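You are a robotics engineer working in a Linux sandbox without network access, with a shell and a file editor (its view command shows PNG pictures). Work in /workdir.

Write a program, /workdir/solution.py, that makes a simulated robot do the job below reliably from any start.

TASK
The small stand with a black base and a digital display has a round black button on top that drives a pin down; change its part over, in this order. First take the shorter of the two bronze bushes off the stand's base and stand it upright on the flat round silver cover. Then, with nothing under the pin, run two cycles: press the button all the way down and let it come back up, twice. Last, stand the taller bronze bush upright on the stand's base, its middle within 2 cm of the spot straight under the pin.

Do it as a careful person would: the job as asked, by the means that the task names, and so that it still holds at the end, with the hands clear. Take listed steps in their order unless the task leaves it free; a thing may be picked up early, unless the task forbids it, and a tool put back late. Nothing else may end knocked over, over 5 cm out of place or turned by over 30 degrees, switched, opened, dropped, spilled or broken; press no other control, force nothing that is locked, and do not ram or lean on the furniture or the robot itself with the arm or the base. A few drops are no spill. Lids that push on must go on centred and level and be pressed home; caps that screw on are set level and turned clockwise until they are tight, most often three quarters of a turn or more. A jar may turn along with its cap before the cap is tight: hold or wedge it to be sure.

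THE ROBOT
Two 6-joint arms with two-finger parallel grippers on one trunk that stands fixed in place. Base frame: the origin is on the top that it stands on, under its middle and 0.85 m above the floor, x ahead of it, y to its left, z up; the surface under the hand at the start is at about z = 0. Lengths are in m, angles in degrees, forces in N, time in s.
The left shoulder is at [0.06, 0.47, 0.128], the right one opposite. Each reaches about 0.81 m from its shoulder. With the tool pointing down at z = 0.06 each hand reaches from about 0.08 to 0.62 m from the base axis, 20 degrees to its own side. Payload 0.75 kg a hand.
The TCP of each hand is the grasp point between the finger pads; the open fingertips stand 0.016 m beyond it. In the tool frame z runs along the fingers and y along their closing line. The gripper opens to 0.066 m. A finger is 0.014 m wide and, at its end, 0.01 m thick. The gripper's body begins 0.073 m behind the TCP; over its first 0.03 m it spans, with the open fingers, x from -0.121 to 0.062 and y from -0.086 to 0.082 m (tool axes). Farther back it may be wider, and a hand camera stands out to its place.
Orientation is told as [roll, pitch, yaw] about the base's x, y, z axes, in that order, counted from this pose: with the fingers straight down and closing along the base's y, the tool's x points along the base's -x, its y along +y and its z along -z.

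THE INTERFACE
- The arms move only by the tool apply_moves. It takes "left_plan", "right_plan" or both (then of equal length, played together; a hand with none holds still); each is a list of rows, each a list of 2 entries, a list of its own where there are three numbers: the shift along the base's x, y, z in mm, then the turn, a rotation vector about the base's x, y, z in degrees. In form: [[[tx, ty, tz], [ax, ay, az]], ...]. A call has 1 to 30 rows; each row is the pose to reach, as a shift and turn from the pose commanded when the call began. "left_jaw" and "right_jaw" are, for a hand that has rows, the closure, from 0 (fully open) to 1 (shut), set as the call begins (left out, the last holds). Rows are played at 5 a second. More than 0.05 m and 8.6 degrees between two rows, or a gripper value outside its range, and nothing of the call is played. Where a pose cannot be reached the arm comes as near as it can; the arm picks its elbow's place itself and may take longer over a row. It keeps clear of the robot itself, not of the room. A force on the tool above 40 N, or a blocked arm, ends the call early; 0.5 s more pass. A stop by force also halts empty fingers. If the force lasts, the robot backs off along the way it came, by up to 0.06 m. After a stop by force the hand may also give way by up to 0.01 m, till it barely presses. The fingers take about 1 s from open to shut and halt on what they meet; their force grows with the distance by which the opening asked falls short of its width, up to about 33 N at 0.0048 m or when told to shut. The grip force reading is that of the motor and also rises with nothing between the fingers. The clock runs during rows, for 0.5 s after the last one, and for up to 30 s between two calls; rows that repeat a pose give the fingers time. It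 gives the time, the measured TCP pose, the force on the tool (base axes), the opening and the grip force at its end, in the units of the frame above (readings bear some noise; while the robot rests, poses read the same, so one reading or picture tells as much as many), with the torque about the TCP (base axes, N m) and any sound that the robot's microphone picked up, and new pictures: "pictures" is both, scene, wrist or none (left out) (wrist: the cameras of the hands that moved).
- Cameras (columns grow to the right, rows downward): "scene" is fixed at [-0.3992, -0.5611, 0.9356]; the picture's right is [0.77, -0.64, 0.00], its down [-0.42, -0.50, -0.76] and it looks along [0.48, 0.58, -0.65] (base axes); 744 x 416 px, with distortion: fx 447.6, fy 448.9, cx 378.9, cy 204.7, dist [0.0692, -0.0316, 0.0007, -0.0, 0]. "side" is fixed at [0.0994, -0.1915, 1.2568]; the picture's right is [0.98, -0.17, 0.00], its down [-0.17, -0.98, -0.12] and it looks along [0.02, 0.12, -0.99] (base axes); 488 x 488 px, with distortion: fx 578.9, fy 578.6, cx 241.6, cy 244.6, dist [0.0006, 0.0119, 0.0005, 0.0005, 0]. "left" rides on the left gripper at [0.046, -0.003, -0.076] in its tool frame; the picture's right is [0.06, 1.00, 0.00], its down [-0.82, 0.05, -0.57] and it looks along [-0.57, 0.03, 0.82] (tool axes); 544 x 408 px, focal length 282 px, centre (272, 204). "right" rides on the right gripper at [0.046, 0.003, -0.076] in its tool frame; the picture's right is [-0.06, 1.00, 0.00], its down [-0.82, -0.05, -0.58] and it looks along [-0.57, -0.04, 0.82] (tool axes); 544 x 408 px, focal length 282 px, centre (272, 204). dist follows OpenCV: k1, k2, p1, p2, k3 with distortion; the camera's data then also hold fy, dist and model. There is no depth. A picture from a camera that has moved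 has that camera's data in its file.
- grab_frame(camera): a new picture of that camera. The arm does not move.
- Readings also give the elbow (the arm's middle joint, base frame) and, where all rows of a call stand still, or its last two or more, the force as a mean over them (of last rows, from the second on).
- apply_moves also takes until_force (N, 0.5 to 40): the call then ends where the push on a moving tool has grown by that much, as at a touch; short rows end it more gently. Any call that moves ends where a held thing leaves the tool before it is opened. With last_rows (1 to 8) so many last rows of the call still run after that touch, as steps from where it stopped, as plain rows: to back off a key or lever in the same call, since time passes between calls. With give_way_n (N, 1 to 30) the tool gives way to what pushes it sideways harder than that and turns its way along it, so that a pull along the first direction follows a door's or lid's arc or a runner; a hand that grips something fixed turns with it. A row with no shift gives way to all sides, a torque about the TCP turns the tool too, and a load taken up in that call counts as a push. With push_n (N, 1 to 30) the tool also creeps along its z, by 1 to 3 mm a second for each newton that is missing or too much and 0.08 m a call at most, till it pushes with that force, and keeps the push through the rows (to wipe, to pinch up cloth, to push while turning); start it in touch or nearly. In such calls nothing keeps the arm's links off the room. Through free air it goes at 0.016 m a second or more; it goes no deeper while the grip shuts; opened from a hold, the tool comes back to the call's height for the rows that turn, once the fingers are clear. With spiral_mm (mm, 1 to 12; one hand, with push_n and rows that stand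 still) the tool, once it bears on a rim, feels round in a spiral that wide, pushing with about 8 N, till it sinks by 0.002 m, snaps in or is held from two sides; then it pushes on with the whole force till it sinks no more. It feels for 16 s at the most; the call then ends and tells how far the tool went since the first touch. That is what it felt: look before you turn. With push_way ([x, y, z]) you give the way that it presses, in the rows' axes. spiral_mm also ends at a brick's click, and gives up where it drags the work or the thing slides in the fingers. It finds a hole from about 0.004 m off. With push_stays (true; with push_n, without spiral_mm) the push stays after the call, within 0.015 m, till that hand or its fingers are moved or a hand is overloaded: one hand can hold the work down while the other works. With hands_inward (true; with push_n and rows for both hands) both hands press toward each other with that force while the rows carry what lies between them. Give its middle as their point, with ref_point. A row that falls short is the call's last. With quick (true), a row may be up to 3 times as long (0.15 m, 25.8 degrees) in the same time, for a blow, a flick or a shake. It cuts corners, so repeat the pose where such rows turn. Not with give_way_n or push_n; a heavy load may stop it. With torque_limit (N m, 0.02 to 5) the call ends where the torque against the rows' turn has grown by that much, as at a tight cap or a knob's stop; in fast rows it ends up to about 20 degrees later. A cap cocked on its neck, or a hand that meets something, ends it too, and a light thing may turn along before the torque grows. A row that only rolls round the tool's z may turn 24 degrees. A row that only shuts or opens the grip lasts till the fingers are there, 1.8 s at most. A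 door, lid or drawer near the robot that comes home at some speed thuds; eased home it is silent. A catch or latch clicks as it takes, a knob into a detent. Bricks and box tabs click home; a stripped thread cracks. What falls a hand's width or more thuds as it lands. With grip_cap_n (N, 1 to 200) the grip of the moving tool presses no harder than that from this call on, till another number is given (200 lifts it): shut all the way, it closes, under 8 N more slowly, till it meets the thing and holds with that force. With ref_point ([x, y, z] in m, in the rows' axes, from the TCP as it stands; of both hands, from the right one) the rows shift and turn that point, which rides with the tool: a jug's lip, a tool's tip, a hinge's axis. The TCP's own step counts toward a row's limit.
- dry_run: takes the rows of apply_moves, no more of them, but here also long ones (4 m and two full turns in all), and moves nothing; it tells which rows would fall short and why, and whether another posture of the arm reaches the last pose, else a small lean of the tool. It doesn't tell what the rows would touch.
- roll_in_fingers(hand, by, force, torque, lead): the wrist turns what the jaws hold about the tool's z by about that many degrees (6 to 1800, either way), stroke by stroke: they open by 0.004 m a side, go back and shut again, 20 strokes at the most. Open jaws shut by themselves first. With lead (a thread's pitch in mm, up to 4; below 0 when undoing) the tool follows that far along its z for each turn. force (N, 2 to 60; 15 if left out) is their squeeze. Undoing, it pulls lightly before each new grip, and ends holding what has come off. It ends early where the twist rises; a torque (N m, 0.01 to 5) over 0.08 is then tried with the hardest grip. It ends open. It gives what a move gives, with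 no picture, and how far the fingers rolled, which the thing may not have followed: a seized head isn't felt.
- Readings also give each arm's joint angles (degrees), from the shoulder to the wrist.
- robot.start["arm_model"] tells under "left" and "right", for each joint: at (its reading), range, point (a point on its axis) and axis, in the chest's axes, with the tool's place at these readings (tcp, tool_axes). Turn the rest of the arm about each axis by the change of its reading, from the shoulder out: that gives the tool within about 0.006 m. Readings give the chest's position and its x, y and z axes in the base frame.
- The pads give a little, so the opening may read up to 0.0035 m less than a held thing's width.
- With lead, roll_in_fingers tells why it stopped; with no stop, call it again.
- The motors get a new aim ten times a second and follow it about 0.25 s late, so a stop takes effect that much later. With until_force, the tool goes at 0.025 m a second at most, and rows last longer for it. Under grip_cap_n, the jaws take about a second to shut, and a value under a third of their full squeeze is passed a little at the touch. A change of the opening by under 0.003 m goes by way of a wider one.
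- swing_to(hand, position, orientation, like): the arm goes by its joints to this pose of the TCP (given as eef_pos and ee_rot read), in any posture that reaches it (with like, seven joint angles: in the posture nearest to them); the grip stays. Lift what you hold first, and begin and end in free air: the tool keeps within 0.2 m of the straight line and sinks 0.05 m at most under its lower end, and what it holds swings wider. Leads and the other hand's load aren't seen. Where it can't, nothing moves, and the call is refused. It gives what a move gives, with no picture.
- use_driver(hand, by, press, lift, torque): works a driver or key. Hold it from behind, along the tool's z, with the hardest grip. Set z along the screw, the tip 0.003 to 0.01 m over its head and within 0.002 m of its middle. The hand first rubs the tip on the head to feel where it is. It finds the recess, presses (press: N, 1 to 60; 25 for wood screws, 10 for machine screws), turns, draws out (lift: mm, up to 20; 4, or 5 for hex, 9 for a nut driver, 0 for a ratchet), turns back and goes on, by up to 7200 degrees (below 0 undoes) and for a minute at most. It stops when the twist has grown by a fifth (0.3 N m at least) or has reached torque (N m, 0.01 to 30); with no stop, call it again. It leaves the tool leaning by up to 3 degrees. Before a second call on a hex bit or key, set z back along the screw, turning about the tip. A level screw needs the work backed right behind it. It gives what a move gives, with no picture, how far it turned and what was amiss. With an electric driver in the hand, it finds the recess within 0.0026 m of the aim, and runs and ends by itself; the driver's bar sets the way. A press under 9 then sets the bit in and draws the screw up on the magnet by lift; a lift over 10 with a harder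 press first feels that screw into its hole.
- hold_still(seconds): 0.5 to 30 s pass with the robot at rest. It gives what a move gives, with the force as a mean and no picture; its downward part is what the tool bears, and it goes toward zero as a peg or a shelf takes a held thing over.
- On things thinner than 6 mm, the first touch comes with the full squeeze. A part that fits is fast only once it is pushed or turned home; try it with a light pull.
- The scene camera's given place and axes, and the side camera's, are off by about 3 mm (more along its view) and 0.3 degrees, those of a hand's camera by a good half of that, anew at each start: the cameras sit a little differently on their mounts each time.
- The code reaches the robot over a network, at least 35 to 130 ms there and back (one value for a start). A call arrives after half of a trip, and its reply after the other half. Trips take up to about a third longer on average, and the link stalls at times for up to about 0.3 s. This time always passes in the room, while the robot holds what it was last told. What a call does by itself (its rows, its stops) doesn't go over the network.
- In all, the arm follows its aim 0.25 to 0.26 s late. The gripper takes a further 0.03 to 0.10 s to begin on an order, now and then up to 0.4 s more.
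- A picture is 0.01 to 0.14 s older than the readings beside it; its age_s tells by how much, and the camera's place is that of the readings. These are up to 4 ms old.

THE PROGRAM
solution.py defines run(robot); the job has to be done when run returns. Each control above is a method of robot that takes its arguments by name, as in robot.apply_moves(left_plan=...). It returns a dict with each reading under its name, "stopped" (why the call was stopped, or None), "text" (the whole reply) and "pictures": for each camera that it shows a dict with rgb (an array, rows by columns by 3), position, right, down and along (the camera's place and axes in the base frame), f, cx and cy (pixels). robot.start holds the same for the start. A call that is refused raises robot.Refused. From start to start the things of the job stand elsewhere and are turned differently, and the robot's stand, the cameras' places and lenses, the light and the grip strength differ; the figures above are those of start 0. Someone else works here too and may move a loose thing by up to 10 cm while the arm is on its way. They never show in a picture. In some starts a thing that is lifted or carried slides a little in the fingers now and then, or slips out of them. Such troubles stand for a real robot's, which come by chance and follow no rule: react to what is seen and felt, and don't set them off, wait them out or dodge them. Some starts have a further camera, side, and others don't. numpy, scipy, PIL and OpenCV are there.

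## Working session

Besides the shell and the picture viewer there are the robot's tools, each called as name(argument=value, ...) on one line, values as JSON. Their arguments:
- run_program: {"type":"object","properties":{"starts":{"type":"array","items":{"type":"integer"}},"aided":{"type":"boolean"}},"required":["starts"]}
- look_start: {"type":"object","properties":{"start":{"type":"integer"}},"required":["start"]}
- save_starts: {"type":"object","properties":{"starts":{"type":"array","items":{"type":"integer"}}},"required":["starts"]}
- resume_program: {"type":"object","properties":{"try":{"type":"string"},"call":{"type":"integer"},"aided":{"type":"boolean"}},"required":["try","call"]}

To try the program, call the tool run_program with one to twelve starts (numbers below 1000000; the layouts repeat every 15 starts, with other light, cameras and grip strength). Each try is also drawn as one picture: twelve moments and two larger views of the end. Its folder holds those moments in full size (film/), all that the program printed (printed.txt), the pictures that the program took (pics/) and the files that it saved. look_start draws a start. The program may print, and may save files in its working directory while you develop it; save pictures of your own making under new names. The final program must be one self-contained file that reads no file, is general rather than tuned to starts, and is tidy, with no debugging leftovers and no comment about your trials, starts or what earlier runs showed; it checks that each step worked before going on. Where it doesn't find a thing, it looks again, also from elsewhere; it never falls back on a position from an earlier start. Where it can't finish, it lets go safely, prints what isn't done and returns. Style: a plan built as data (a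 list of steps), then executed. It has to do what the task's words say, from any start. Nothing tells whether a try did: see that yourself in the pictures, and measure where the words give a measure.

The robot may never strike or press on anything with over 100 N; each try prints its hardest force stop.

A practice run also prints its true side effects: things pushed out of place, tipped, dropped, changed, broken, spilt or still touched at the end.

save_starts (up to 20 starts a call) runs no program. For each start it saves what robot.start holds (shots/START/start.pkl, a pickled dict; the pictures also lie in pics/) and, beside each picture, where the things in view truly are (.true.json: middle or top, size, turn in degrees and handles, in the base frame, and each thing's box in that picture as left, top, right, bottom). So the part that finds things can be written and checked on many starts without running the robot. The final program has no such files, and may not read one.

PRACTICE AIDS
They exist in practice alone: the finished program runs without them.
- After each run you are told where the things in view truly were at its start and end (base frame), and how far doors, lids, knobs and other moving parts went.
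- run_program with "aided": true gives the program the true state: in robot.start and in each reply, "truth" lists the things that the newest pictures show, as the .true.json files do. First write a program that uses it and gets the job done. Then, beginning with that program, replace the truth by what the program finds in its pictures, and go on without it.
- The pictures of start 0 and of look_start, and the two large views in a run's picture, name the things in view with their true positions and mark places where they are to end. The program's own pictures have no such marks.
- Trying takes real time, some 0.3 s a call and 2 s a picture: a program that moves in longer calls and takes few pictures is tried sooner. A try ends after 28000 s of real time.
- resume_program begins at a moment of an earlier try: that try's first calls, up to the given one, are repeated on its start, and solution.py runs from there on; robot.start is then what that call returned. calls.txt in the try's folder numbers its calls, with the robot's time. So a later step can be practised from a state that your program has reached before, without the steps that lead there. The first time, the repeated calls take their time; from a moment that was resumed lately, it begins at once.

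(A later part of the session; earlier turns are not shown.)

run_program(starts=[15,16,18,19,20,22], aided=true)

```text
start 15: the program ran to its end; ended at 381 s after 185 calls; force stops 0; side effects: none; picture: runs/017_start15/film.png
truly, at the start (base frame, m): bronze bush middle [0.33, -0.074, 0.061], turned -90.0 degrees; bearing cover middle [0.035, -0.184, 0.006], turned 162.0 degrees; gauge plunger middle [0.333, -0.074, 0.203], slid to -0.0 (shut 0.0, open 0.07); bronze bush middle [0.069, 0.074, 0.025], turned 87.0 degrees; gauge table top [0.333, -0.074, 0.045], turned 180.0 degrees; metal ring middle [0.39, 0.325, 0.135], turned -100.0 degrees; metal ring middle [0.39, 0.65, 0.135], turned -86.0 degrees; twenty-eighth bench conveyor roller middle [0.39, 0.47, 0.044], turned to 0.0 degrees (shut 0.0, open 360.0); twenty-ninth bench conveyor roller middle [0.39, 0.424, 0.044], turned to -0.0 degrees (shut 0.0, open 360.0); twenty-seventh bench conveyor roller middle [0.39, 0.515, 0.044], turned to 0.0 degrees (shut 0.0, open 360.0); bench scale middle [0.372, -0.469, 0.03], turned -90.0 degrees; thirtieth bench conveyor roller middle [0.39, 0.378, 0.044], turned to -0.0 degrees (shut 0.0, open 360.0); twenty-sixth bench conveyor roller middle [0.39, 0.561, 0.044], turned to 0.0 degrees (shut 0.0, open 360.0); tare button middle [0.207, -0.544, 0.042], slid to -0.0 (shut 0.0, open 0.002); thirty-first bench conveyor roller middle [0.39, 0.332, 0.044], turned to -0.0 degrees (shut 0.0, open 360.0); twenty-fifth bench conveyor roller middle [0.39, 0.607, 0.044], turned to 0.0 degrees (shut 0.0, open 360.0)
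truly, at the end (base frame, m): bronze bush middle [0.03, -0.179, 0.028], turned -68.0 degrees; bearing cover middle [0.035, -0.184, 0.006], turned 162.0 degrees; gauge plunger middle [0.333, -0.074, 0.203], slid to -0.0 (shut 0.0, open 0.07); bronze bush middle [0.337, -0.072, 0.07], turned 6.0 degrees; gauge table top [0.333, -0.074, 0.045], turned 180.0 degrees; metal ring middle [0.39, 0.325, 0.135], turned -100.0 degrees; metal ring middle [0.39, 0.65, 0.135], turned -86.0 degrees; twenty-eighth bench conveyor roller middle [0.39, 0.47, 0.044], turned to 0.0 degrees (shut 0.0, open 360.0); twenty-ninth bench conveyor roller middle [0.39, 0.424, 0.044], turned to -0.0 degrees (shut 0.0, open 360.0); twenty-seventh bench conveyor roller middle [0.39, 0.515, 0.044], turned to 0.0 degrees (shut 0.0, open 360.0); thirtieth bench conveyor roller middle [0.39, 0.378, 0.044], turned to -0.0 degrees (shut 0.0, open 360.0); twenty-sixth bench conveyor roller middle [0.39, 0.561, 0.044], turned to 0.0 degrees (shut 0.0, open 360.0); thirty-first bench conveyor roller middle [0.39, 0.332, 0.044], turned to -0.0 degrees (shut 0.0, open 360.0); twenty-fifth bench conveyor roller middle [0.39, 0.607, 0.044], turned to 0.0 degrees (shut 0.0, open 360.0); thirty-second bench conveyor roller middle [0.39, 0.287, 0.044], turned to -0.0 degrees (shut 0.0, open 360.0); twenty-fourth bench conveyor roller middle [0.39, 0.653, 0.044], turned to 0.0 degrees (shut 0.0, open 360.0)
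truly, parts that move: gauge plunger slides from 0 (shut) to 70 (open) mm: -0 at the start, -0 to 70 on the way, -0 at the end; twenty-eighth bench conveyor roller turns from 0 (shut) to 360 (open) degrees: 0 at the start, 0 to 0 on the way, 0 at the end; twenty-ninth bench conveyor roller turns from 0 (shut) to 360 (open) degrees: -0 at the start, -0 to -0 on the way, -0 at the end; twenty-seventh bench conveyor roller turns from 0 (shut) to 360 (open) degrees: 0 at the start, 0 to 0 on the way, 0 at the end; thirtieth bench conveyor roller turns from 0 (shut) to 360 (open) degrees: -0 at the start, -0 to -0 on the way, -0 at the end; twenty-sixth bench conveyor roller turns from 0 (shut) to 360 (open) degrees: 0 at the start, 0 to 0 on the way, 0 at the end; tare button slides from 0 (shut) to 2 (open) mm: -0 at the start, -0 to -0 on the way, -0 at the end; thirty-first bench conveyor roller turns from 0 (shut) to 360 (open) degrees: -0 at the start, -0 to -0 on the way, -0 at the end
Done: stand the shorter bush on the cover
Done: run the first cycle
Done: run the second cycle
Done: stand the taller bush under the pin
Done: clear the hands and check both bushes

start 16: the program ran to its end; ended at 239 s after 130 calls; force stops 0; side effects: none; picture: runs/017_start16/film.png
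truly, at the start (base frame, m): bronze bush middle [0.33, -0.284, 0.061], turned -90.0 degrees; bearing cover middle [0.152, -0.283, 0.006], turned -146.0 degrees; gauge plunger middle [0.333, -0.284, 0.203], slid to -0.0 (shut 0.0, open 0.07); bronze bush middle [0.135, -0.099, 0.025], turned -42.0 degrees; gauge table top [0.333, -0.284, 0.045], turned 180.0 degrees; metal ring middle [0.39, 0.55, 0.135], turned -86.0 degrees; twenty-sixth bench conveyor roller middle [0.39, 0.461, 0.044], turned to 0.0 degrees (shut 0.0, open 360.0); twenty-fifth bench conveyor roller middle [0.39, 0.507, 0.044], turned to 0.0 degrees (shut 0.0, open 360.0); twenty-seventh bench conveyor roller middle [0.39, 0.415, 0.044], turned to 0.0 degrees (shut 0.0, open 360.0); twenty-fourth bench conveyor roller middle [0.39, 0.553, 0.044], turned to 0.0 degrees (shut 0.0, open 360.0); twenty-eighth bench conveyor roller middle [0.39, 0.37, 0.044], turned to 0.0 degrees (shut 0.0, open 360.0); metal ring middle [0.39, 0.225, 0.135], turned -100.0 degrees; twenty-third bench conveyor roller middle [0.39, 0.598, 0.044], turned to 0.0 degrees (shut 0.0, open 360.0); twenty-ninth bench conveyor roller middle [0.39, 0.324, 0.044], turned to -0.0 degrees (shut 0.0, open 360.0); height gauge middle [0.38, -0.284, 0.143], turned -90.0 degrees; twenty-second bench conveyor roller middle [0.39, 0.644, 0.044], turned to 0.0 degrees (shut 0.0, open 360.0)
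truly, at the end (base frame, m): bronze bush middle [0.156, -0.282, 0.028], turned -96.0 degrees; bearing cover middle [0.152, -0.283, 0.006], turned -146.0 degrees; gauge plunger middle [0.333, -0.284, 0.203], slid to -0.0 (shut 0.0, open 0.07); bronze bush middle [0.336, -0.283, 0.07], turned -82.0 degrees; gauge table top [0.333, -0.284, 0.045], turned 180.0 degrees; metal ring middle [0.39, 0.55, 0.135], turned -86.0 degrees; twenty-sixth bench conveyor roller middle [0.39, 0.461, 0.044], turned to 0.0 degrees (shut 0.0, open 360.0); twenty-fifth bench conveyor roller middle [0.39, 0.507, 0.044], turned to 0.0 degrees (shut 0.0, open 360.0); twenty-seventh bench conveyor roller middle [0.39, 0.415, 0.044], turned to 0.0 degrees (shut 0.0, open 360.0); twenty-fourth bench conveyor roller middle [0.39, 0.553, 0.044], turned to 0.0 degrees (shut 0.0, open 360.0); twenty-eighth bench conveyor roller middle [0.39, 0.37, 0.044], turned to 0.0 degrees (shut 0.0, open 360.0); metal ring middle [0.39, 0.225, 0.135], turned -100.0 degrees; twenty-third bench conveyor roller middle [0.39, 0.598, 0.044], turned to 0.0 degrees (shut 0.0, open 360.0); twenty-ninth bench conveyor roller middle [0.39, 0.324, 0.044], turned to -0.0 degrees (shut 0.0, open 360.0); twenty-second bench conveyor roller middle [0.39, 0.644, 0.044], turned to 0.0 degrees (shut 0.0, open 360.0); thirtieth bench conveyor roller middle [0.39, 0.278, 0.044], turned to -0.0 degrees (shut 0.0, open 360.0)
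truly, parts that move: gauge plunger slides from 0 (shut) to 70 (open) mm: -0 at the start, -0 to 70 on the way, -0 at the end; twenty-sixth bench conveyor roller turns from 0 (shut) to 360 (open) degrees: 0 at the start, 0 to 0 on the way, 0 at the end; twenty-fifth bench conveyor roller turns from 0 (shut) to 360 (open) degrees: 0 at the start, 0 to 0 on the way, 0 at the end; twenty-seventh bench conveyor roller turns from 0 (shut) to 360 (open) degrees: 0 at the start, 0 to 0 on the way, 0 at the end; twenty-fourth bench conveyor roller turns from 0 (shut) to 360 (open) degrees: 0 at the start, 0 to 0 on the way, 0 at the end; twenty-eighth bench conveyor roller turns from 0 (shut) to 360 (open) degrees: 0 at the start, 0 to 0 on the way, 0 at the end; twenty-third bench conveyor roller turns from 0 (shut) to 360 (open) degrees: 0 at the start, 0 to 0 on the way, 0 at the end; twenty-ninth bench conveyor roller turns from 0 (shut) to 360 (open) degrees: -0 at the start, -0 to -0 on the way, -0 at the end
Done: stand the shorter bush on the cover
Done: run the first cycle
Done: run the second cycle
Done: stand the taller bush under the pin
Done: clear the hands and check both bushes

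start 18: the program ran to its end; ended at 284 s after 143 calls; force stops 0; side effects: none; picture: runs/017_start18/film.png
truly, at the start (base frame, m): bronze bush middle [0.33, -0.065, 0.061], turned -90.0 degrees; bearing cover middle [0.117, -0.171, 0.006], turned -9.0 degrees; gauge plunger middle [0.333, -0.065, 0.203], slid to -0.0 (shut 0.0, open 0.07); bronze bush middle [0.061, 0.137, 0.025], turned -2.0 degrees; gauge table top [0.333, -0.065, 0.045], turned 180.0 degrees; metal ring middle [0.39, 0.325, 0.135], turned -100.0 degrees; metal ring middle [0.39, 0.65, 0.135], turned -86.0 degrees; twenty-eighth bench conveyor roller middle [0.39, 0.47, 0.044], turned to 0.0 degrees (shut 0.0, open 360.0); twenty-seventh bench conveyor roller middle [0.39, 0.515, 0.044], turned to 0.0 degrees (shut 0.0, open 360.0); twenty-ninth bench conveyor roller middle [0.39, 0.424, 0.044], turned to -0.0 degrees (shut 0.0, open 360.0); bench scale middle [0.372, -0.46, 0.03], turned -90.0 degrees; tare button middle [0.207, -0.535, 0.042], slid to -0.0 (shut 0.0, open 0.002); twenty-sixth bench conveyor roller middle [0.39, 0.561, 0.044], turned to 0.0 degrees (shut 0.0, open 360.0); thirtieth bench conveyor roller middle [0.39, 0.378, 0.044], turned to -0.0 degrees (shut 0.0, open 360.0); twenty-fifth bench conveyor roller middle [0.39, 0.607, 0.044], turned to 0.0 degrees (shut 0.0, open 360.0); thirty-first bench conveyor roller middle [0.39, 0.332, 0.044], turned to -0.0 degrees (shut 0.0, open 360.0)
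truly, at the end (base frame, m): bronze bush middle [0.115, -0.164, 0.028], turned -95.0 degrees; bearing cover middle [0.117, -0.171, 0.006], turned -9.0 degrees; gauge plunger middle [0.333, -0.065, 0.203], slid to -0.0 (shut 0.0, open 0.07); bronze bush middle [0.336, -0.068, 0.07], turned 21.0 degrees; gauge table top [0.333, -0.065, 0.045], turned 180.0 degrees; metal ring middle [0.39, 0.325, 0.135], turned -100.0 degrees; metal ring middle [0.39, 0.65, 0.135], turned -86.0 degrees; tare button middle [0.207, -0.535, 0.042], slid to -0.0 (shut 0.0, open 0.002); twenty-eighth bench conveyor roller middle [0.39, 0.47, 0.044], turned to 0.0 degrees (shut 0.0, open 360.0); twenty-seventh bench conveyor roller middle [0.39, 0.515, 0.044], turned to 0.0 degrees (shut 0.0, open 360.0); twenty-ninth bench conveyor roller middle [0.39, 0.424, 0.044], turned to -0.0 degrees (shut 0.0, open 360.0); twenty-sixth bench conveyor roller middle [0.39, 0.561, 0.044], turned to 0.0 degrees (shut 0.0, open 360.0); bench scale middle [0.372, -0.46, 0.03], turned -90.0 degrees; thirtieth bench conveyor roller middle [0.39, 0.378, 0.044], turned to -0.0 degrees (shut 0.0, open 360.0); twenty-fifth bench conveyor roller middle [0.39, 0.607, 0.044], turned to 0.0 degrees (shut 0.0, open 360.0)
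truly, parts that move: gauge plunger slides from 0 (shut) to 70 (open) mm: -0 at the start, -0 to 70 on the way, -0 at the end; twenty-eighth bench conveyor roller turns from 0 (shut) to 360 (open) degrees: 0 at the start, 0 to 0 on the way, 0 at the end; twenty-seventh bench conveyor roller turns from 0 (shut) to 360 (open) degrees: 0 at the start, 0 to 0 on the way, 0 at the end; twenty-ninth bench conveyor roller turns from 0 (shut) to 360 (open) degrees: -0 at the start, -0 to -0 on the way, -0 at the end; tare button slides from 0 (shut) to 2 (open) mm: -0 at the start, -0 to -0 on the way, -0 at the end; twenty-sixth bench conveyor roller turns from 0 (shut) to 360 (open) degrees: 0 at the start, 0 to 0 on the way, 0 at the end; thirtieth bench conveyor roller turns from 0 (shut) to 360 (open) degrees: -0 at the start, -0 to -0 on the way, -0 at the end; twenty-fifth bench conveyor roller turns from 0 (shut) to 360 (open) degrees: 0 at the start, 0 to 0 on the way, 0 at the end
Done: stand the shorter bush on the cover
Done: run the first cycle
Done: run the second cycle
Done: stand the taller bush under the pin
Done: clear the hands and check both bushes

start 19: the program ran to its end; ended at 230 s after 124 calls; force stops 0; side effects: none; picture: runs/017_start19/film.png
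truly, at the start (base frame, m): bronze bush middle [0.33, -0.115, 0.061], turned -90.0 degrees; bearing cover middle [0.162, -0.206, 0.006], turned 169.0 degrees; gauge plunger middle [0.333, -0.115, 0.203], slid to -0.0 (shut 0.0, open 0.07); bronze bush middle [0.091, -0.074, 0.025], turned -2.0 degrees; gauge table top [0.333, -0.115, 0.045], turned 180.0 degrees; metal ring middle [0.39, 0.425, 0.135], turned -100.0 degrees; thirtieth bench conveyor roller middle [0.39, 0.478, 0.044], turned to -0.0 degrees (shut 0.0, open 360.0); thirty-first bench conveyor roller middle [0.39, 0.432, 0.044], turned to -0.0 degrees (shut 0.0, open 360.0); twenty-ninth bench conveyor roller middle [0.39, 0.524, 0.044], turned to -0.0 degrees (shut 0.0, open 360.0); bench scale middle [0.372, -0.51, 0.03], turned -90.0 degrees; thirty-second bench conveyor roller middle [0.39, 0.387, 0.044], turned to -0.0 degrees (shut 0.0, open 360.0); twenty-eighth bench conveyor roller middle [0.39, 0.57, 0.044], turned to 0.0 degrees (shut 0.0, open 360.0); tare button middle [0.207, -0.585, 0.042], slid to -0.0 (shut 0.0, open 0.002); thirty-third bench conveyor roller middle [0.39, 0.341, 0.044], turned to -0.0 degrees (shut 0.0, open 360.0); twenty-seventh bench conveyor roller middle [0.39, 0.615, 0.044], turned to 0.0 degrees (shut 0.0, open 360.0); thirty-fourth bench conveyor roller middle [0.39, 0.295, 0.044], turned to 0.0 degrees (shut 0.0, open 360.0)
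truly, at the end (base frame, m): bronze bush middle [0.167, -0.207, 0.028], turned -80.0 degrees; bearing cover middle [0.162, -0.206, 0.006], turned 169.0 degrees; gauge plunger middle [0.333, -0.115, 0.203], slid to -0.0 (shut 0.0, open 0.07); bronze bush middle [0.336, -0.112, 0.07], turned -72.0 degrees; gauge table top [0.333, -0.115, 0.045], turned 180.0 degrees; metal ring middle [0.39, 0.425, 0.135], turned -100.0 degrees; thirtieth bench conveyor roller middle [0.39, 0.478, 0.044], turned to -0.0 degrees (shut 0.0, open 360.0); thirty-first bench conveyor roller middle [0.39, 0.432, 0.044], turned to -0.0 degrees (shut 0.0, open 360.0); twenty-ninth bench conveyor roller middle [0.39, 0.524, 0.044], turned to -0.0 degrees (shut 0.0, open 360.0); thirty-second bench conveyor roller middle [0.39, 0.387, 0.044], turned to -0.0 degrees (shut 0.0, open 360.0); twenty-eighth bench conveyor roller middle [0.39, 0.57, 0.044], turned to 0.0 degrees (shut 0.0, open 360.0); thirty-third bench conveyor roller middle [0.39, 0.341, 0.044], turned to -0.0 degrees (shut 0.0, open 360.0); twenty-seventh bench conveyor roller middle [0.39, 0.615, 0.044], turned to 0.0 degrees (shut 0.0, open 360.0); thirty-fourth bench conveyor roller middle [0.39, 0.295, 0.044], turned to 0.0 degrees (shut 0.0, open 360.0); metal ring middle [0.39, 0.75, 0.135], turned -86.0 degrees; twenty-sixth bench conveyor roller middle [0.39, 0.661, 0.044], turned to 0.0 degrees (shut 0.0, open 360.0)
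truly, parts that move: gauge plunger slides from 0 (shut) to 70 (open) mm: -0 at the start, -0 to 70 on the way, -0 at the end; thirtieth bench conveyor roller turns from 0 (shut) to 360 (open) degrees: -0 at the start, -0 to -0 on the way, -0 at the end; thirty-first bench conveyor roller turns from 0 (shut) to 360 (open) degrees: -0 at the start, -0 to -0 on the way, -0 at the end; twenty-ninth bench conveyor roller turns from 0 (shut) to 360 (open) degrees: -0 at the start, -0 to -0 on the way, -0 at the end; thirty-second bench conveyor roller turns from 0 (shut) to 360 (open) degrees: -0 at the start, -0 to -0 on the way, -0 at the end; twenty-eighth bench conveyor roller turns from 0 (shut) to 360 (open) degrees: 0 at the start, 0 to 0 on the way, 0 at the end; tare button slides from 0 (shut) to 2 (open) mm: -0 at the start, -0 to -0 on the way, -0 at the end; thirty-third bench conveyor roller turns from 0 (shut) to 360 (open) degrees: -0 at the start, -0 to -0 on the way, -0 at the end
Done: stand the shorter bush on the cover
Done: run the first cycle
Done: run the second cycle
Done: stand the taller bush under the pin
Done: clear the hands and check both bushes

start 20: the program ran to its end; ended at 388 s after 204 calls; force stops 0; side effects: none; picture: runs/017_start20/film.png
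truly, at the start (base frame, m): bronze bush middle [0.33, -0.088, 0.061], turned -90.0 degrees; bearing cover middle [0.048, -0.237, 0.006], turned -129.0 degrees; gauge plunger middle [0.333, -0.088, 0.203], slid to -0.0 (shut 0.0, open 0.07); bronze bush middle [0.151, -0.005, 0.025], turned 81.0 degrees; gauge table top [0.333, -0.088, 0.045], turned 180.0 degrees; metal ring middle [0.39, 0.325, 0.135], turned -100.0 degrees; metal ring middle [0.39, 0.65, 0.135], turned -86.0 degrees; twenty-eighth bench conveyor roller middle [0.39, 0.47, 0.044], turned to 0.0 degrees (shut 0.0, open 360.0); twenty-seventh bench conveyor roller middle [0.39, 0.515, 0.044], turned to 0.0 degrees (shut 0.0, open 360.0); twenty-ninth bench conveyor roller middle [0.39, 0.424, 0.044], turned to -0.0 degrees (shut 0.0, open 360.0); bench scale middle [0.372, -0.483, 0.03], turned -90.0 degrees; twenty-sixth bench conveyor roller middle [0.39, 0.561, 0.044], turned to 0.0 degrees (shut 0.0, open 360.0); thirtieth bench conveyor roller middle [0.39, 0.378, 0.044], turned to -0.0 degrees (shut 0.0, open 360.0); tare button middle [0.207, -0.558, 0.042], slid to -0.0 (shut 0.0, open 0.002); twenty-fifth bench conveyor roller middle [0.39, 0.607, 0.044], turned to 0.0 degrees (shut 0.0, open 360.0); thirty-first bench conveyor roller middle [0.39, 0.332, 0.044], turned to -0.0 degrees (shut 0.0, open 360.0)
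truly, at the end (base frame, m): bronze bush middle [0.052, -0.236, 0.028], turned -71.0 degrees; bearing cover middle [0.048, -0.237, 0.006], turned -129.0 degrees; gauge plunger middle [0.333, -0.088, 0.203], slid to -0.0 (shut 0.0, open 0.07); bronze bush middle [0.336, -0.085, 0.07], turned 61.0 degrees; gauge table top [0.333, -0.088, 0.045], turned 180.0 degrees; metal ring middle [0.39, 0.325, 0.135], turned -100.0 degrees; metal ring middle [0.39, 0.65, 0.135], turned -86.0 degrees; twenty-eighth bench conveyor roller middle [0.39, 0.47, 0.044], turned to 0.0 degrees (shut 0.0, open 360.0); twenty-seventh bench conveyor roller middle [0.39, 0.515, 0.044], turned to 0.0 degrees (shut 0.0, open 360.0); twenty-ninth bench conveyor roller middle [0.39, 0.424, 0.044], turned to -0.0 degrees (shut 0.0, open 360.0); twenty-sixth bench conveyor roller middle [0.39, 0.561, 0.044], turned to 0.0 degrees (shut 0.0, open 360.0); thirtieth bench conveyor roller middle [0.39, 0.378, 0.044], turned to -0.0 degrees (shut 0.0, open 360.0); twenty-fifth bench conveyor roller middle [0.39, 0.607, 0.044], turned to 0.0 degrees (shut 0.0, open 360.0); thirty-first bench conveyor roller middle [0.39, 0.332, 0.044], turned to -0.0 degrees (shut 0.0, open 360.0); twenty-fourth bench conveyor roller middle [0.39, 0.653, 0.044], turned to 0.0 degrees (shut 0.0, open 360.0); thirty-second bench conveyor roller middle [0.39, 0.287, 0.044], turned to -0.0 degrees (shut 0.0, open 360.0)
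truly, parts that move: gauge plunger slides from 0 (shut) to 70 (open) mm: -0 at the start, -0 to 70 on the way, -0 at the end; twenty-eighth bench conveyor roller turns from 0 (shut) to 360 (open) degrees: 0 at the start, 0 to 0 on the way, 0 at the end; twenty-seventh bench conveyor roller turns from 0 (shut) to 360 (open) degrees: 0 at the start, 0 to 0 on the way, 0 at the end; twenty-ninth bench conveyor roller turns from 0 (shut) to 360 (open) degrees: -0 at the start, -0 to -0 on the way, -0 at the end; twenty-sixth bench conveyor roller turns from 0 (shut) to 360 (open) degrees: 0 at the start, 0 to 0 on the way, 0 at the end; thirtieth bench conveyor roller turns from 0 (shut) to 360 (open) degrees: -0 at the start, -0 to -0 on the way, -0 at the end; tare button slides from 0 (shut) to 2 (open) mm: -0 at the start, -0 to -0 on the way, -0 at the end; twenty-fifth bench conveyor roller turns from 0 (shut) to 360 (open) degrees: 0 at the start, 0 to 0 on the way, 0 at the end
Done: stand the shorter bush on the cover
Done: run the first cycle
Done: run the second cycle
Trouble: the taller bush lies otherwise than planned
Done: stand the taller bush under the pin
Done: clear the hands and check both bushes

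start 22: the program ran to its end; ended at 294 s after 142 calls; force stops 0; side effects: none; picture: runs/017_start22/film.png
truly, at the start (base frame, m): bronze bush middle [0.33, -0.05, 0.061], turned -90.0 degrees; bearing cover middle [0.093, -0.175, 0.006], turned -161.0 degrees; gauge plunger middle [0.333, -0.05, 0.203], slid to -0.0 (shut 0.0, open 0.07); bronze bush middle [0.117, 0.087, 0.025], turned 23.0 degrees; gauge table top [0.333, -0.05, 0.045], turned 180.0 degrees; metal ring middle [0.39, 0.475, 0.135], turned -100.0 degrees; thirty-first bench conveyor roller middle [0.39, 0.482, 0.044], turned to -0.0 degrees (shut 0.0, open 360.0); thirty-second bench conveyor roller middle [0.39, 0.437, 0.044], turned to -0.0 degrees (shut 0.0, open 360.0); thirtieth bench conveyor roller middle [0.39, 0.528, 0.044], turned to -0.0 degrees (shut 0.0, open 360.0); bench scale middle [0.372, -0.445, 0.03], turned -90.0 degrees; tare button middle [0.207, -0.52, 0.042], slid to -0.0 (shut 0.0, open 0.002); thirty-third bench conveyor roller middle [0.39, 0.391, 0.044], turned to -0.0 degrees (shut 0.0, open 360.0); twenty-ninth bench conveyor roller middle [0.39, 0.574, 0.044], turned to -0.0 degrees (shut 0.0, open 360.0); thirty-fourth bench conveyor roller middle [0.39, 0.345, 0.044], turned to 0.0 degrees (shut 0.0, open 360.0); twenty-eighth bench conveyor roller middle [0.39, 0.62, 0.044], turned to 0.0 degrees (shut 0.0, open 360.0); track direction switch middle [0.335, 0.237, 0.073], turned to 0.0 degrees (shut 0.0, open 70.0)
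truly, at the end (base frame, m): bronze bush middle [0.095, -0.175, 0.028], turned -81.0 degrees; bearing cover middle [0.093, -0.175, 0.006], turned -161.0 degrees; gauge plunger middle [0.333, -0.05, 0.203], slid to -0.0 (shut 0.0, open 0.07); bronze bush middle [0.334, -0.05, 0.07], turned 97.0 degrees; gauge table top [0.333, -0.05, 0.045], turned 180.0 degrees; metal ring middle [0.39, 0.475, 0.135], turned -100.0 degrees; tare button middle [0.207, -0.52, 0.042], slid to -0.0 (shut 0.0, open 0.002); thirty-first bench conveyor roller middle [0.39, 0.482, 0.044], turned to -0.0 degrees (shut 0.0, open 360.0); thirty-second bench conveyor roller middle [0.39, 0.437, 0.044], turned to -0.0 degrees (shut 0.0, open 360.0); thirtieth bench conveyor roller middle [0.39, 0.528, 0.044], turned to -0.0 degrees (shut 0.0, open 360.0); thirty-third bench conveyor roller middle [0.39, 0.391, 0.044], turned to -0.0 degrees (shut 0.0, open 360.0); twenty-ninth bench conveyor roller middle [0.39, 0.574, 0.044], turned to -0.0 degrees (shut 0.0, open 360.0); bench scale middle [0.372, -0.445, 0.03], turned -90.0 degrees; thirty-fourth bench conveyor roller middle [0.39, 0.345, 0.044], turned to 0.0 degrees (shut 0.0, open 360.0)
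truly, parts that move: gauge plunger slides from 0 (shut) to 70 (open) mm: -0 at the start, -0 to 70 on the way, -0 at the end; thirty-first bench conveyor roller turns from 0 (shut) to 360 (open) degrees: -0 at the start, -0 to -0 on the way, -0 at the end; thirty-second bench conveyor roller turns from 0 (shut) to 360 (open) degrees: -0 at the start, -0 to -0 on the way, -0 at the end; thirtieth bench conveyor roller turns from 0 (shut) to 360 (open) degrees: -0 at the start, -0 to -0 on the way, -0 at the end; tare button slides from 0 (shut) to 2 (open) mm: -0 at the start, -0 to -0 on the way, -0 at the end; thirty-third bench conveyor roller turns from 0 (shut) to 360 (open) degrees: -0 at the start, -0 to -0 on the way, -0 at the end; twenty-ninth bench conveyor roller turns from 0 (shut) to 360 (open) degrees: -0 at the start, -0 to -0 on the way, -0 at the end; thirty-fourth bench conveyor roller turns from 0 (shut) to 360 (open) degrees: 0 at the start, 0 to 0 on the way, 0 at the end
Done: stand the shorter bush on the cover
Done: run the first cycle
Done: run the second cycle
Trouble: the taller bush lies otherwise than planned
Done: stand the taller bush under the pin
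Done: clear the hands and check both bushes
```

```bash
cd /workdir; python3 dev/sum.py 017 e | cut -c1-330
```

```text
017_start15 
  PICK short right r0.79 h0. l63. [3:st.85 sh.89(-0,-1,0)] [4:sh.79(-2,-0,0)] [5:sh.87(-2,0,0)] [6:sh.79(-3,0,-0)] 
  PUT cover h20. l63. [9:sh.91(7,-6,-1) st.71 co.59(6,-2,0)] [12:sh.89(7,-5,-1) co.44(-4,-4,0)] [15:sh.89(5,-5,-0)] lowe-1.0 [16:st.65 sh.90(4,-4,0) co.63(3,-2,0)] [21:st.82] disp9.00 
  PRESS h10. l50. lowe-0.1 [22:st.84] disp0.99 [25:st.86] disp0.98 
  PRESS h0. l50. lowe-0.2 [26:st.84] disp0.99 
  PICK tall right r0.76 h20. l10. [29:ta.74(-4,-2,0)] [30:ta.68(-1,-2,0)] [31:ta.68(-2,-2,0)] [32:ta.58(-4,-3,1)] SLID3.9 
  PUT None h20. l10. [35:ta.60(-2,-1,-0)] [36:ta.60(-1,-1,0)] [37:ta.60(-2,-1,1)] lowe1.0 [38:st.90 ta.69(-2,-1,0)] 
  PICK tall right r0.98 h100. l63. [41:ta.87(-3,-0,0)] [42:ta.85(-3,-0,0)] [43:ta.87(-3,-0,0)] [44:ta.81(-3,-0,-0)] 
  PUT stand h10. l63. [47:ta.84(1,-2,1) st.80] [48:ta.76(-2,-0,1) st.73] [49:ta.79(-2,-1,-0)] lowe0.6 [50:st.78 ta.89(-1,-1,0)]
017_start16 
  PICK short right r0.79 h0. l63. [3:st.88 sh.90(-4,-0,0)] [4:sh.77(-5,-1,0)] [5:sh.84(-5,-1,0)] [6:sh.82(-4,-0,1)] NOGO NOGO NOGO NOGO 
  PUT cover h-10. l63. [9:sh.82(-6,1,1)] SLID17.9 [9:st.74 co.67(46,-96,0)] [12:sh.82(-5,-0,0) co.62(-4,-0,0)] [15:sh.82(-4,-0,0)] lowe-0.3 [16:st.74 sh.82(-4,-0,0) co.59(-2,-0,0)] [21:st.86] disp9.00 
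  PRESS h0. l50. lowe-1.2 [22:st.87] disp0.99 [25:st.88] disp0.99 
  PRESS h0. l50. lowe-0.8 [26:st.88] disp0.99 
  PICK tall right r1.00 h30. l63. [29:ta.86(-4,0,0)] [30:ta.91(-4,0,0)] [31:ta.84(-4,0,0)] [32:ta.80(-5,-1,0)] 
  PUT stand h-10. l63. [35:ta.88(-5,-1,0)] SLID10.3 [35:st.88] [36:ta.90(-4,-1,0) st.91] [37:ta.88(-5,-0,-0)] lowe0.2 [38:st.86 ta.91(-2,-1,0)]
017_start18 
  PICK short right r0.79 h0. l63. [3:st.82 sh.90(-0,-0,0)] [4:sh.81(-2,0,0)] [5:sh.85(-1,0,0)] [6:sh.81(-1,1,-0)] 
  PUT cover h0. l63. [9:sh.89(0,-3,-1) st.75 co.52(-10,85,0)] [12:sh.89(1,-3,-1) co.44(20,-34,0)] [15:sh.87(1,-2,-0)] lowe-0.5 [16:st.74 sh.85(-1,-4,0) co.54(2,-6,0)] [21:st.83] disp9.00 
  PRESS h0. l50. lowe2.0 [22:st.86] disp0.99 [25:st.84] disp0.99 
  PRESS h0. l50. lowe1.1 [26:st.87] disp0.99 
  PICK tall left r1.00 h-20. l63. [29:st.54 ta.88(0,7,0)] [30:ta.92(2,6,0)] [31:ta.88(2,5,0)] [32:ta.80(1,5,-0)] 
  PUT stand h0. l63. [35:ta.84(-1,2,-1) st.79] [36:ta.77(-3,-0,-0) st.77] [37:ta.82(-4,-1,-1)] lowe-0.7 [38:st.83 ta.91(-1,1,0)]
017_start19 
  PICK short right r0.79 h0. l63. [3:st.86 sh.89(-1,1,0)] [4:sh.79(-3,1,0)] [5:sh.86(-2,2,0)] [6:sh.83(-3,2,-0)] 
  PUT cover h0. l63. [9:sh.87(-0,-2,2) st.54 co.81(3,-1,0)] [10:sh.84(0,-1,1) co.87(1,-1,0)] [11:sh.84(-0,-0,-0)] lowe-0.4 [12:st.71 sh.83(-3,-2,0) co.89(-2,-2,0)] [15:st.84] disp9.00 
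  PRESS h0. l50. lowe-0.6 [16:st.83] disp0.99 [19:st.84] disp0.99 
  PRESS h0. l50. lowe-0.6 [20:st.83] disp1.00 
  PICK tall right r1.00 h60. l63. [23:ta.84(-2,0,0)] [24:ta.90(-4,-1,0)] [25:ta.79(-4,-0,0)] [26:ta.83(-4,-1,-0)] SLID3.1 
  PUT stand h0. l63. [29:ta.84(-4,-0,-1)] SLID24.1 [29:st.81] [30:ta.86(-4,1,-0) st.88] [31:ta.84(-4,2,-0)] lowe1.0 [32:st.81 ta.90(-3,1,0)]
017_start20 
  PICK short right r0.79 h0. l63. [3:st.84 sh.89(-5,-3,0)] [4:sh.80(-5,-3,0)] [5:sh.83(-6,-2,0)] [6:sh.79(-6,-2,0)] 
  PUT cover h20. l63. [9:sh.91(-4,2,0) st.84 co.78(-4,2,0)] [10:sh.88(-5,2,-0) co.71(-4,2,0)] [11:sh.91(-6,1,0)] lowe-0.9 [12:st.72 sh.89(-6,0,0) co.81(-6,1,0)] [15:st.86] disp9.00 
  PRESS h10. l50. lowe-1.0 [16:st.85] disp0.97 [19:st.81] disp0.98 
  PRESS h10. l50. lowe-0.7 [20:st.84] disp0.98 
  PICK tall right r1.00 h100. l63. [23:ta.91(-6,-2,0)] [24:ta.87(9,-6,0)] 
  RECOVER <run_path>.Trouble: the taller bush lies otherwise than planned NOGO NOGO NOGO NOGO NOGO NOGO NOGO NOGO NOGO NOGO NOGO NOGO NOGO NOGO NOGO NOGO 
  PICK tall right r1.00 h-10. l10. [27:st.78 ta.79(2,-4,0)] [28:ta.78(2,-4,0)] [29:ta.82(2,-4,0)] [30:ta.83(2,-3,0)] 
  PUT None h30. l10. [33:ta.76(0,-4,-2)] [34:ta.77(1,-4,-0)] [35:ta.73(1,-5,0)] lowe0.2 [36:ta.85(-0,-4,0)] 
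  PICK tall right r0.70 h70. l63. [39:ta.89(2,-3,0)] [40:ta.92(2,-4,0)] [41:ta.84(1,-3,0)] [42:ta.80(1,-4,0)] 
  PUT stand h10. l63. [45:ta.85(-0,-6,-1) st.85] [46:ta.80(-5,-2,1) st.78] [47:ta.83(-6,-4,0)] lowe0.5 [48:st.89 ta.89(-4,-3,0)]
017_start22 
  PICK short right r0.79 h0. l63. [3:st.85 sh.89(1,-2,0)] [4:sh.83(-0,-1,0)] [5:sh.86(-0,0,0)] [6:sh.85(-0,0,-1)] 
  PUT cover h0. l63. [9:sh.88(6,-8,1) st.35 co.80(5,-5,0)] [10:sh.87(4,-5,0) co.88(5,-4,0)] [11:sh.86(5,-4,-1)] lowe-0.2 [12:st.62 sh.87(4,-5,0) co.91(5,-5,0)] [15:st.86] disp9.00 
  PRESS h0. l50. lowe2.9 [16:st.85] disp0.99 [19:st.86] disp0.99 
  PRESS h0. l50. lowe2.9 [20:st.85] disp0.99 
  PICK tall left r1.00 h-40. l63. [23:st.59 ta.73(5,-7,0)] [24:ta.83(9,-4,0)] 
  RECOVER <run_path>.Trouble: the taller bush lies otherwise than planned 
  PICK tall left r0.67 h-100. l63. [27:ta.89(10,-4,0)] [28:ta.79(9,-3,0)] [29:ta.79(9,-3,0)] [30:ta.84(10,-4,-0)] 
  PUT stand h-10. l63. [33:ta.83(10,-4,-0)] SLID4.5 [33:st.82] [34:ta.88(1,-2,2) st.80] [35:ta.90(-0,-4,-0)] lowe1.1 [36:st.88 ta.88(2,-2,0)]
```

```bash
cd /workdir; grep -h " dry" runs/017_start16/log.txt runs/017_start20/log.txt | cut -c1-300 | head -24; grep -n "RECOVER" -B8 -A12 runs/017_start20/log.txt | cut -c1-200 | head -50
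```

```text
 dry right hand would fall short: row 28, 29, 30 (row 28: the arm would meet the robot's body; short by 0.015 m and 0.0 degrees; no clear posture reaches the last pose from here; it does with the tool turned by [-6.0, 0.0, -14.0] degrees about the base axes)
 dry right hand would fall short: row 28, 29, 30 (row 28: the arm would meet the robot's body; short by 0.014 m and 0.0 degrees; no clear posture reaches the last pose from here; it does with the tool turned by [-6.0, 0.0, -14.0] degrees about the base axes)
 dry right hand would fall short: row 28, 29, 30 (row 28: the arm would meet the robot's body; short by 0.015 m and 0.0 degrees; no clear posture reaches the last pose from here; it does with the tool turned by [-6.0, 0.0, -14.0] degrees about the base axes)
 dry right hand would fall short: row 28, 29, 30 (row 28: the arm would meet the robot's body; short by 0.014 m and 0.0 degrees; no clear posture reaches the last pose from here; it does with the tool turned by [-6.0, 0.0, -14.0] degrees about the base axes)
 dry right hand would fall short: row 24, 25, 26 (row 24: the arm would meet the robot's body; short by 0.017 m and 0.0 degrees; no clear posture reaches the last pose from here)
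 dry right hand would fall short: row 23, 24, 25 (row 23: the arm would meet the robot's body; short by 0.017 m and 0.0 degrees; no clear posture reaches the last pose from here)
 dry right hand would fall short: row 26, 27, 28 (row 26: the arm would meet the robot's body; short by 0.017 m and 0.0 degrees; no clear posture reaches the last pose from here)
 dry right hand would fall short: row 23, 24, 25 (row 23: the arm would meet the robot's body; short by 0.017 m and 0.0 degrees; no clear posture reaches the last pose from here)
 dry right hand would fall short: row 24, 25, 26 (row 24: the arm would meet the robot's body; short by 0.017 m and 0.0 degrees; no clear posture reaches the last pose from here)
 dry right hand would fall short: row 23, 24, 25 (row 23: the arm would meet the robot's body; short by 0.017 m and 0.0 degrees; no clear posture reaches the last pose from here)
 dry right hand would fall short: row 26, 27, 28 (row 26: the arm would meet the robot's body; short by 0.017 m and 0.0 degrees; no clear posture reaches the last pose from here)
 dry right hand would fall short: row 23, 24, 25 (row 23: the arm would meet the robot's body; short by 0.017 m and 0.0 degrees; no clear posture reaches the last pose from here)
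 dry right hand would fall short: row 24, 25, 26 (row 24: the arm would meet the robot's body; short by 0.017 m and 0.0 degrees; no clear posture reaches the last pose from here)
 dry right hand would fall short: row 23, 24, 25 (row 23: the arm would meet the robot's body; short by 0.017 m and 0.0 degrees; no clear posture reaches the last pose from here)
 dry right hand would fall short: row 26, 27, 28 (row 26: the arm would meet the robot's body; short by 0.017 m and 0.0 degrees; no clear posture reaches the last pose from here)
 dry right hand would fall short: row 23, 24, 25 (row 23: the arm would meet the robot's body; short by 0.017 m and 0.0 degrees; no clear posture reaches the last pose from here)
 dry right hand would fall short: row 24, 25, 26 (row 24: the arm would meet the robot's body; short by 0.017 m and 0.0 degrees; no clear posture reaches the last pose from here)
 dry right hand would fall short: row 23, 24, 25 (row 23: the arm would meet the robot's body; short by 0.017 m and 0.0 degrees; no clear posture reaches the last pose from here)
 dry right hand would fall short: row 26, 27, 28 (row 26: the arm would meet the robot's body; short by 0.017 m and 0.0 degrees; no clear posture reaches the last pose from here)
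 dry right hand would fall short: row 23, 24, 25 (row 23: the arm would meet the robot's body; short by 0.017 m and 0.0 degrees; no clear posture reaches the last pose from here)
204-   offsets [-0.9 -1.1  0.8  1.8  2.6 -1.6]
205- grip r 0.066 -> 0.0655
206- go r [  0.155  -0.06    0.058 100.     63.   ] miss [0.1 0.  1. ] F [-4.6, -9.3, 6.0] t=182.4
207-LOOK ('tall',) {'arrived': False}
208-pic 24 right t=-1.0
209-   fit tall   W sc 0.29 seen 0.98 at [ 0.138 -0.009  0.025] d [-7.2 -1.5  0. ] tilt 0 step 2.7 ERR [ 32.2 -45.7   0. ]
210-   fit tall   W sc 0.87 seen 0.98 at [0.115 0.031 0.025] d [-30.6  38.3   0. ] tilt 0 step 2.6 ERR [ 8.8 -5.9  0. ]
211-   offsets [-2.1 -1.9  1.4  2.4  3.3 -2.2]
212:RECOVER <run_path>.Trouble: the taller bush lies otherwise than planned
213- grip r 0.0655 -> 0.0655
214-SURVEY
215-pic 25 scene t=-1.0
216-pic 26 side t=-1.0
217-   fit stand  F sc 0.82 seen 0.76 at [ 0.329 -0.091  0.   ] d [0.3 0.5 0. ] tilt 0 ERR [-4.3 -2.6  0. ]
218-   fit stand  F sc 0.41 seen 0.98 at [ 0.334 -0.089  0.   ] d [5.2 2.1 0. ] tilt 0 ERR [ 0.7 -1.   0. ]
219-   fit cover  F sc 0.94 seen 1.00 at [ 0.045 -0.238  0.   ] d [ 2.2 -2.4  0. ] tilt 0 ERR [-3.5 -1.2  0. ]
220-   fit cover  F sc 0.95 seen 1.00 at [ 0.046 -0.238  0.   ] d [ 4.  -2.4  0. ] tilt 0 ERR [-1.6 -1.1  0. ]
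221-   fit short  F sc 0.90 seen 1.00 at [ 0.048 -0.237  0.028] d [ 1.7 -1.7  0. ] tilt 0 ERR [-3.9 -1.4  0. ]
222-   fit short  F sc 0.89 seen 1.00 at [ 0.05  -0.235  0.028] d [4.  0.5 0. ] tilt 0 ERR [-1.6  0.8  0. ]
223-   fit tall   F sc 0.91 seen 0.94 at [0.106 0.034 0.025] d [-8.9  3.3  0. ] tilt 0 ERR [-0.1 -2.6  0. ]
224-   fit tall   F sc 0.82 seen 1.00 at [0.109 0.035 0.025] d [-5.4  4.   0. ] tilt 0 ERR [ 3.4 -1.9  0. ]
```

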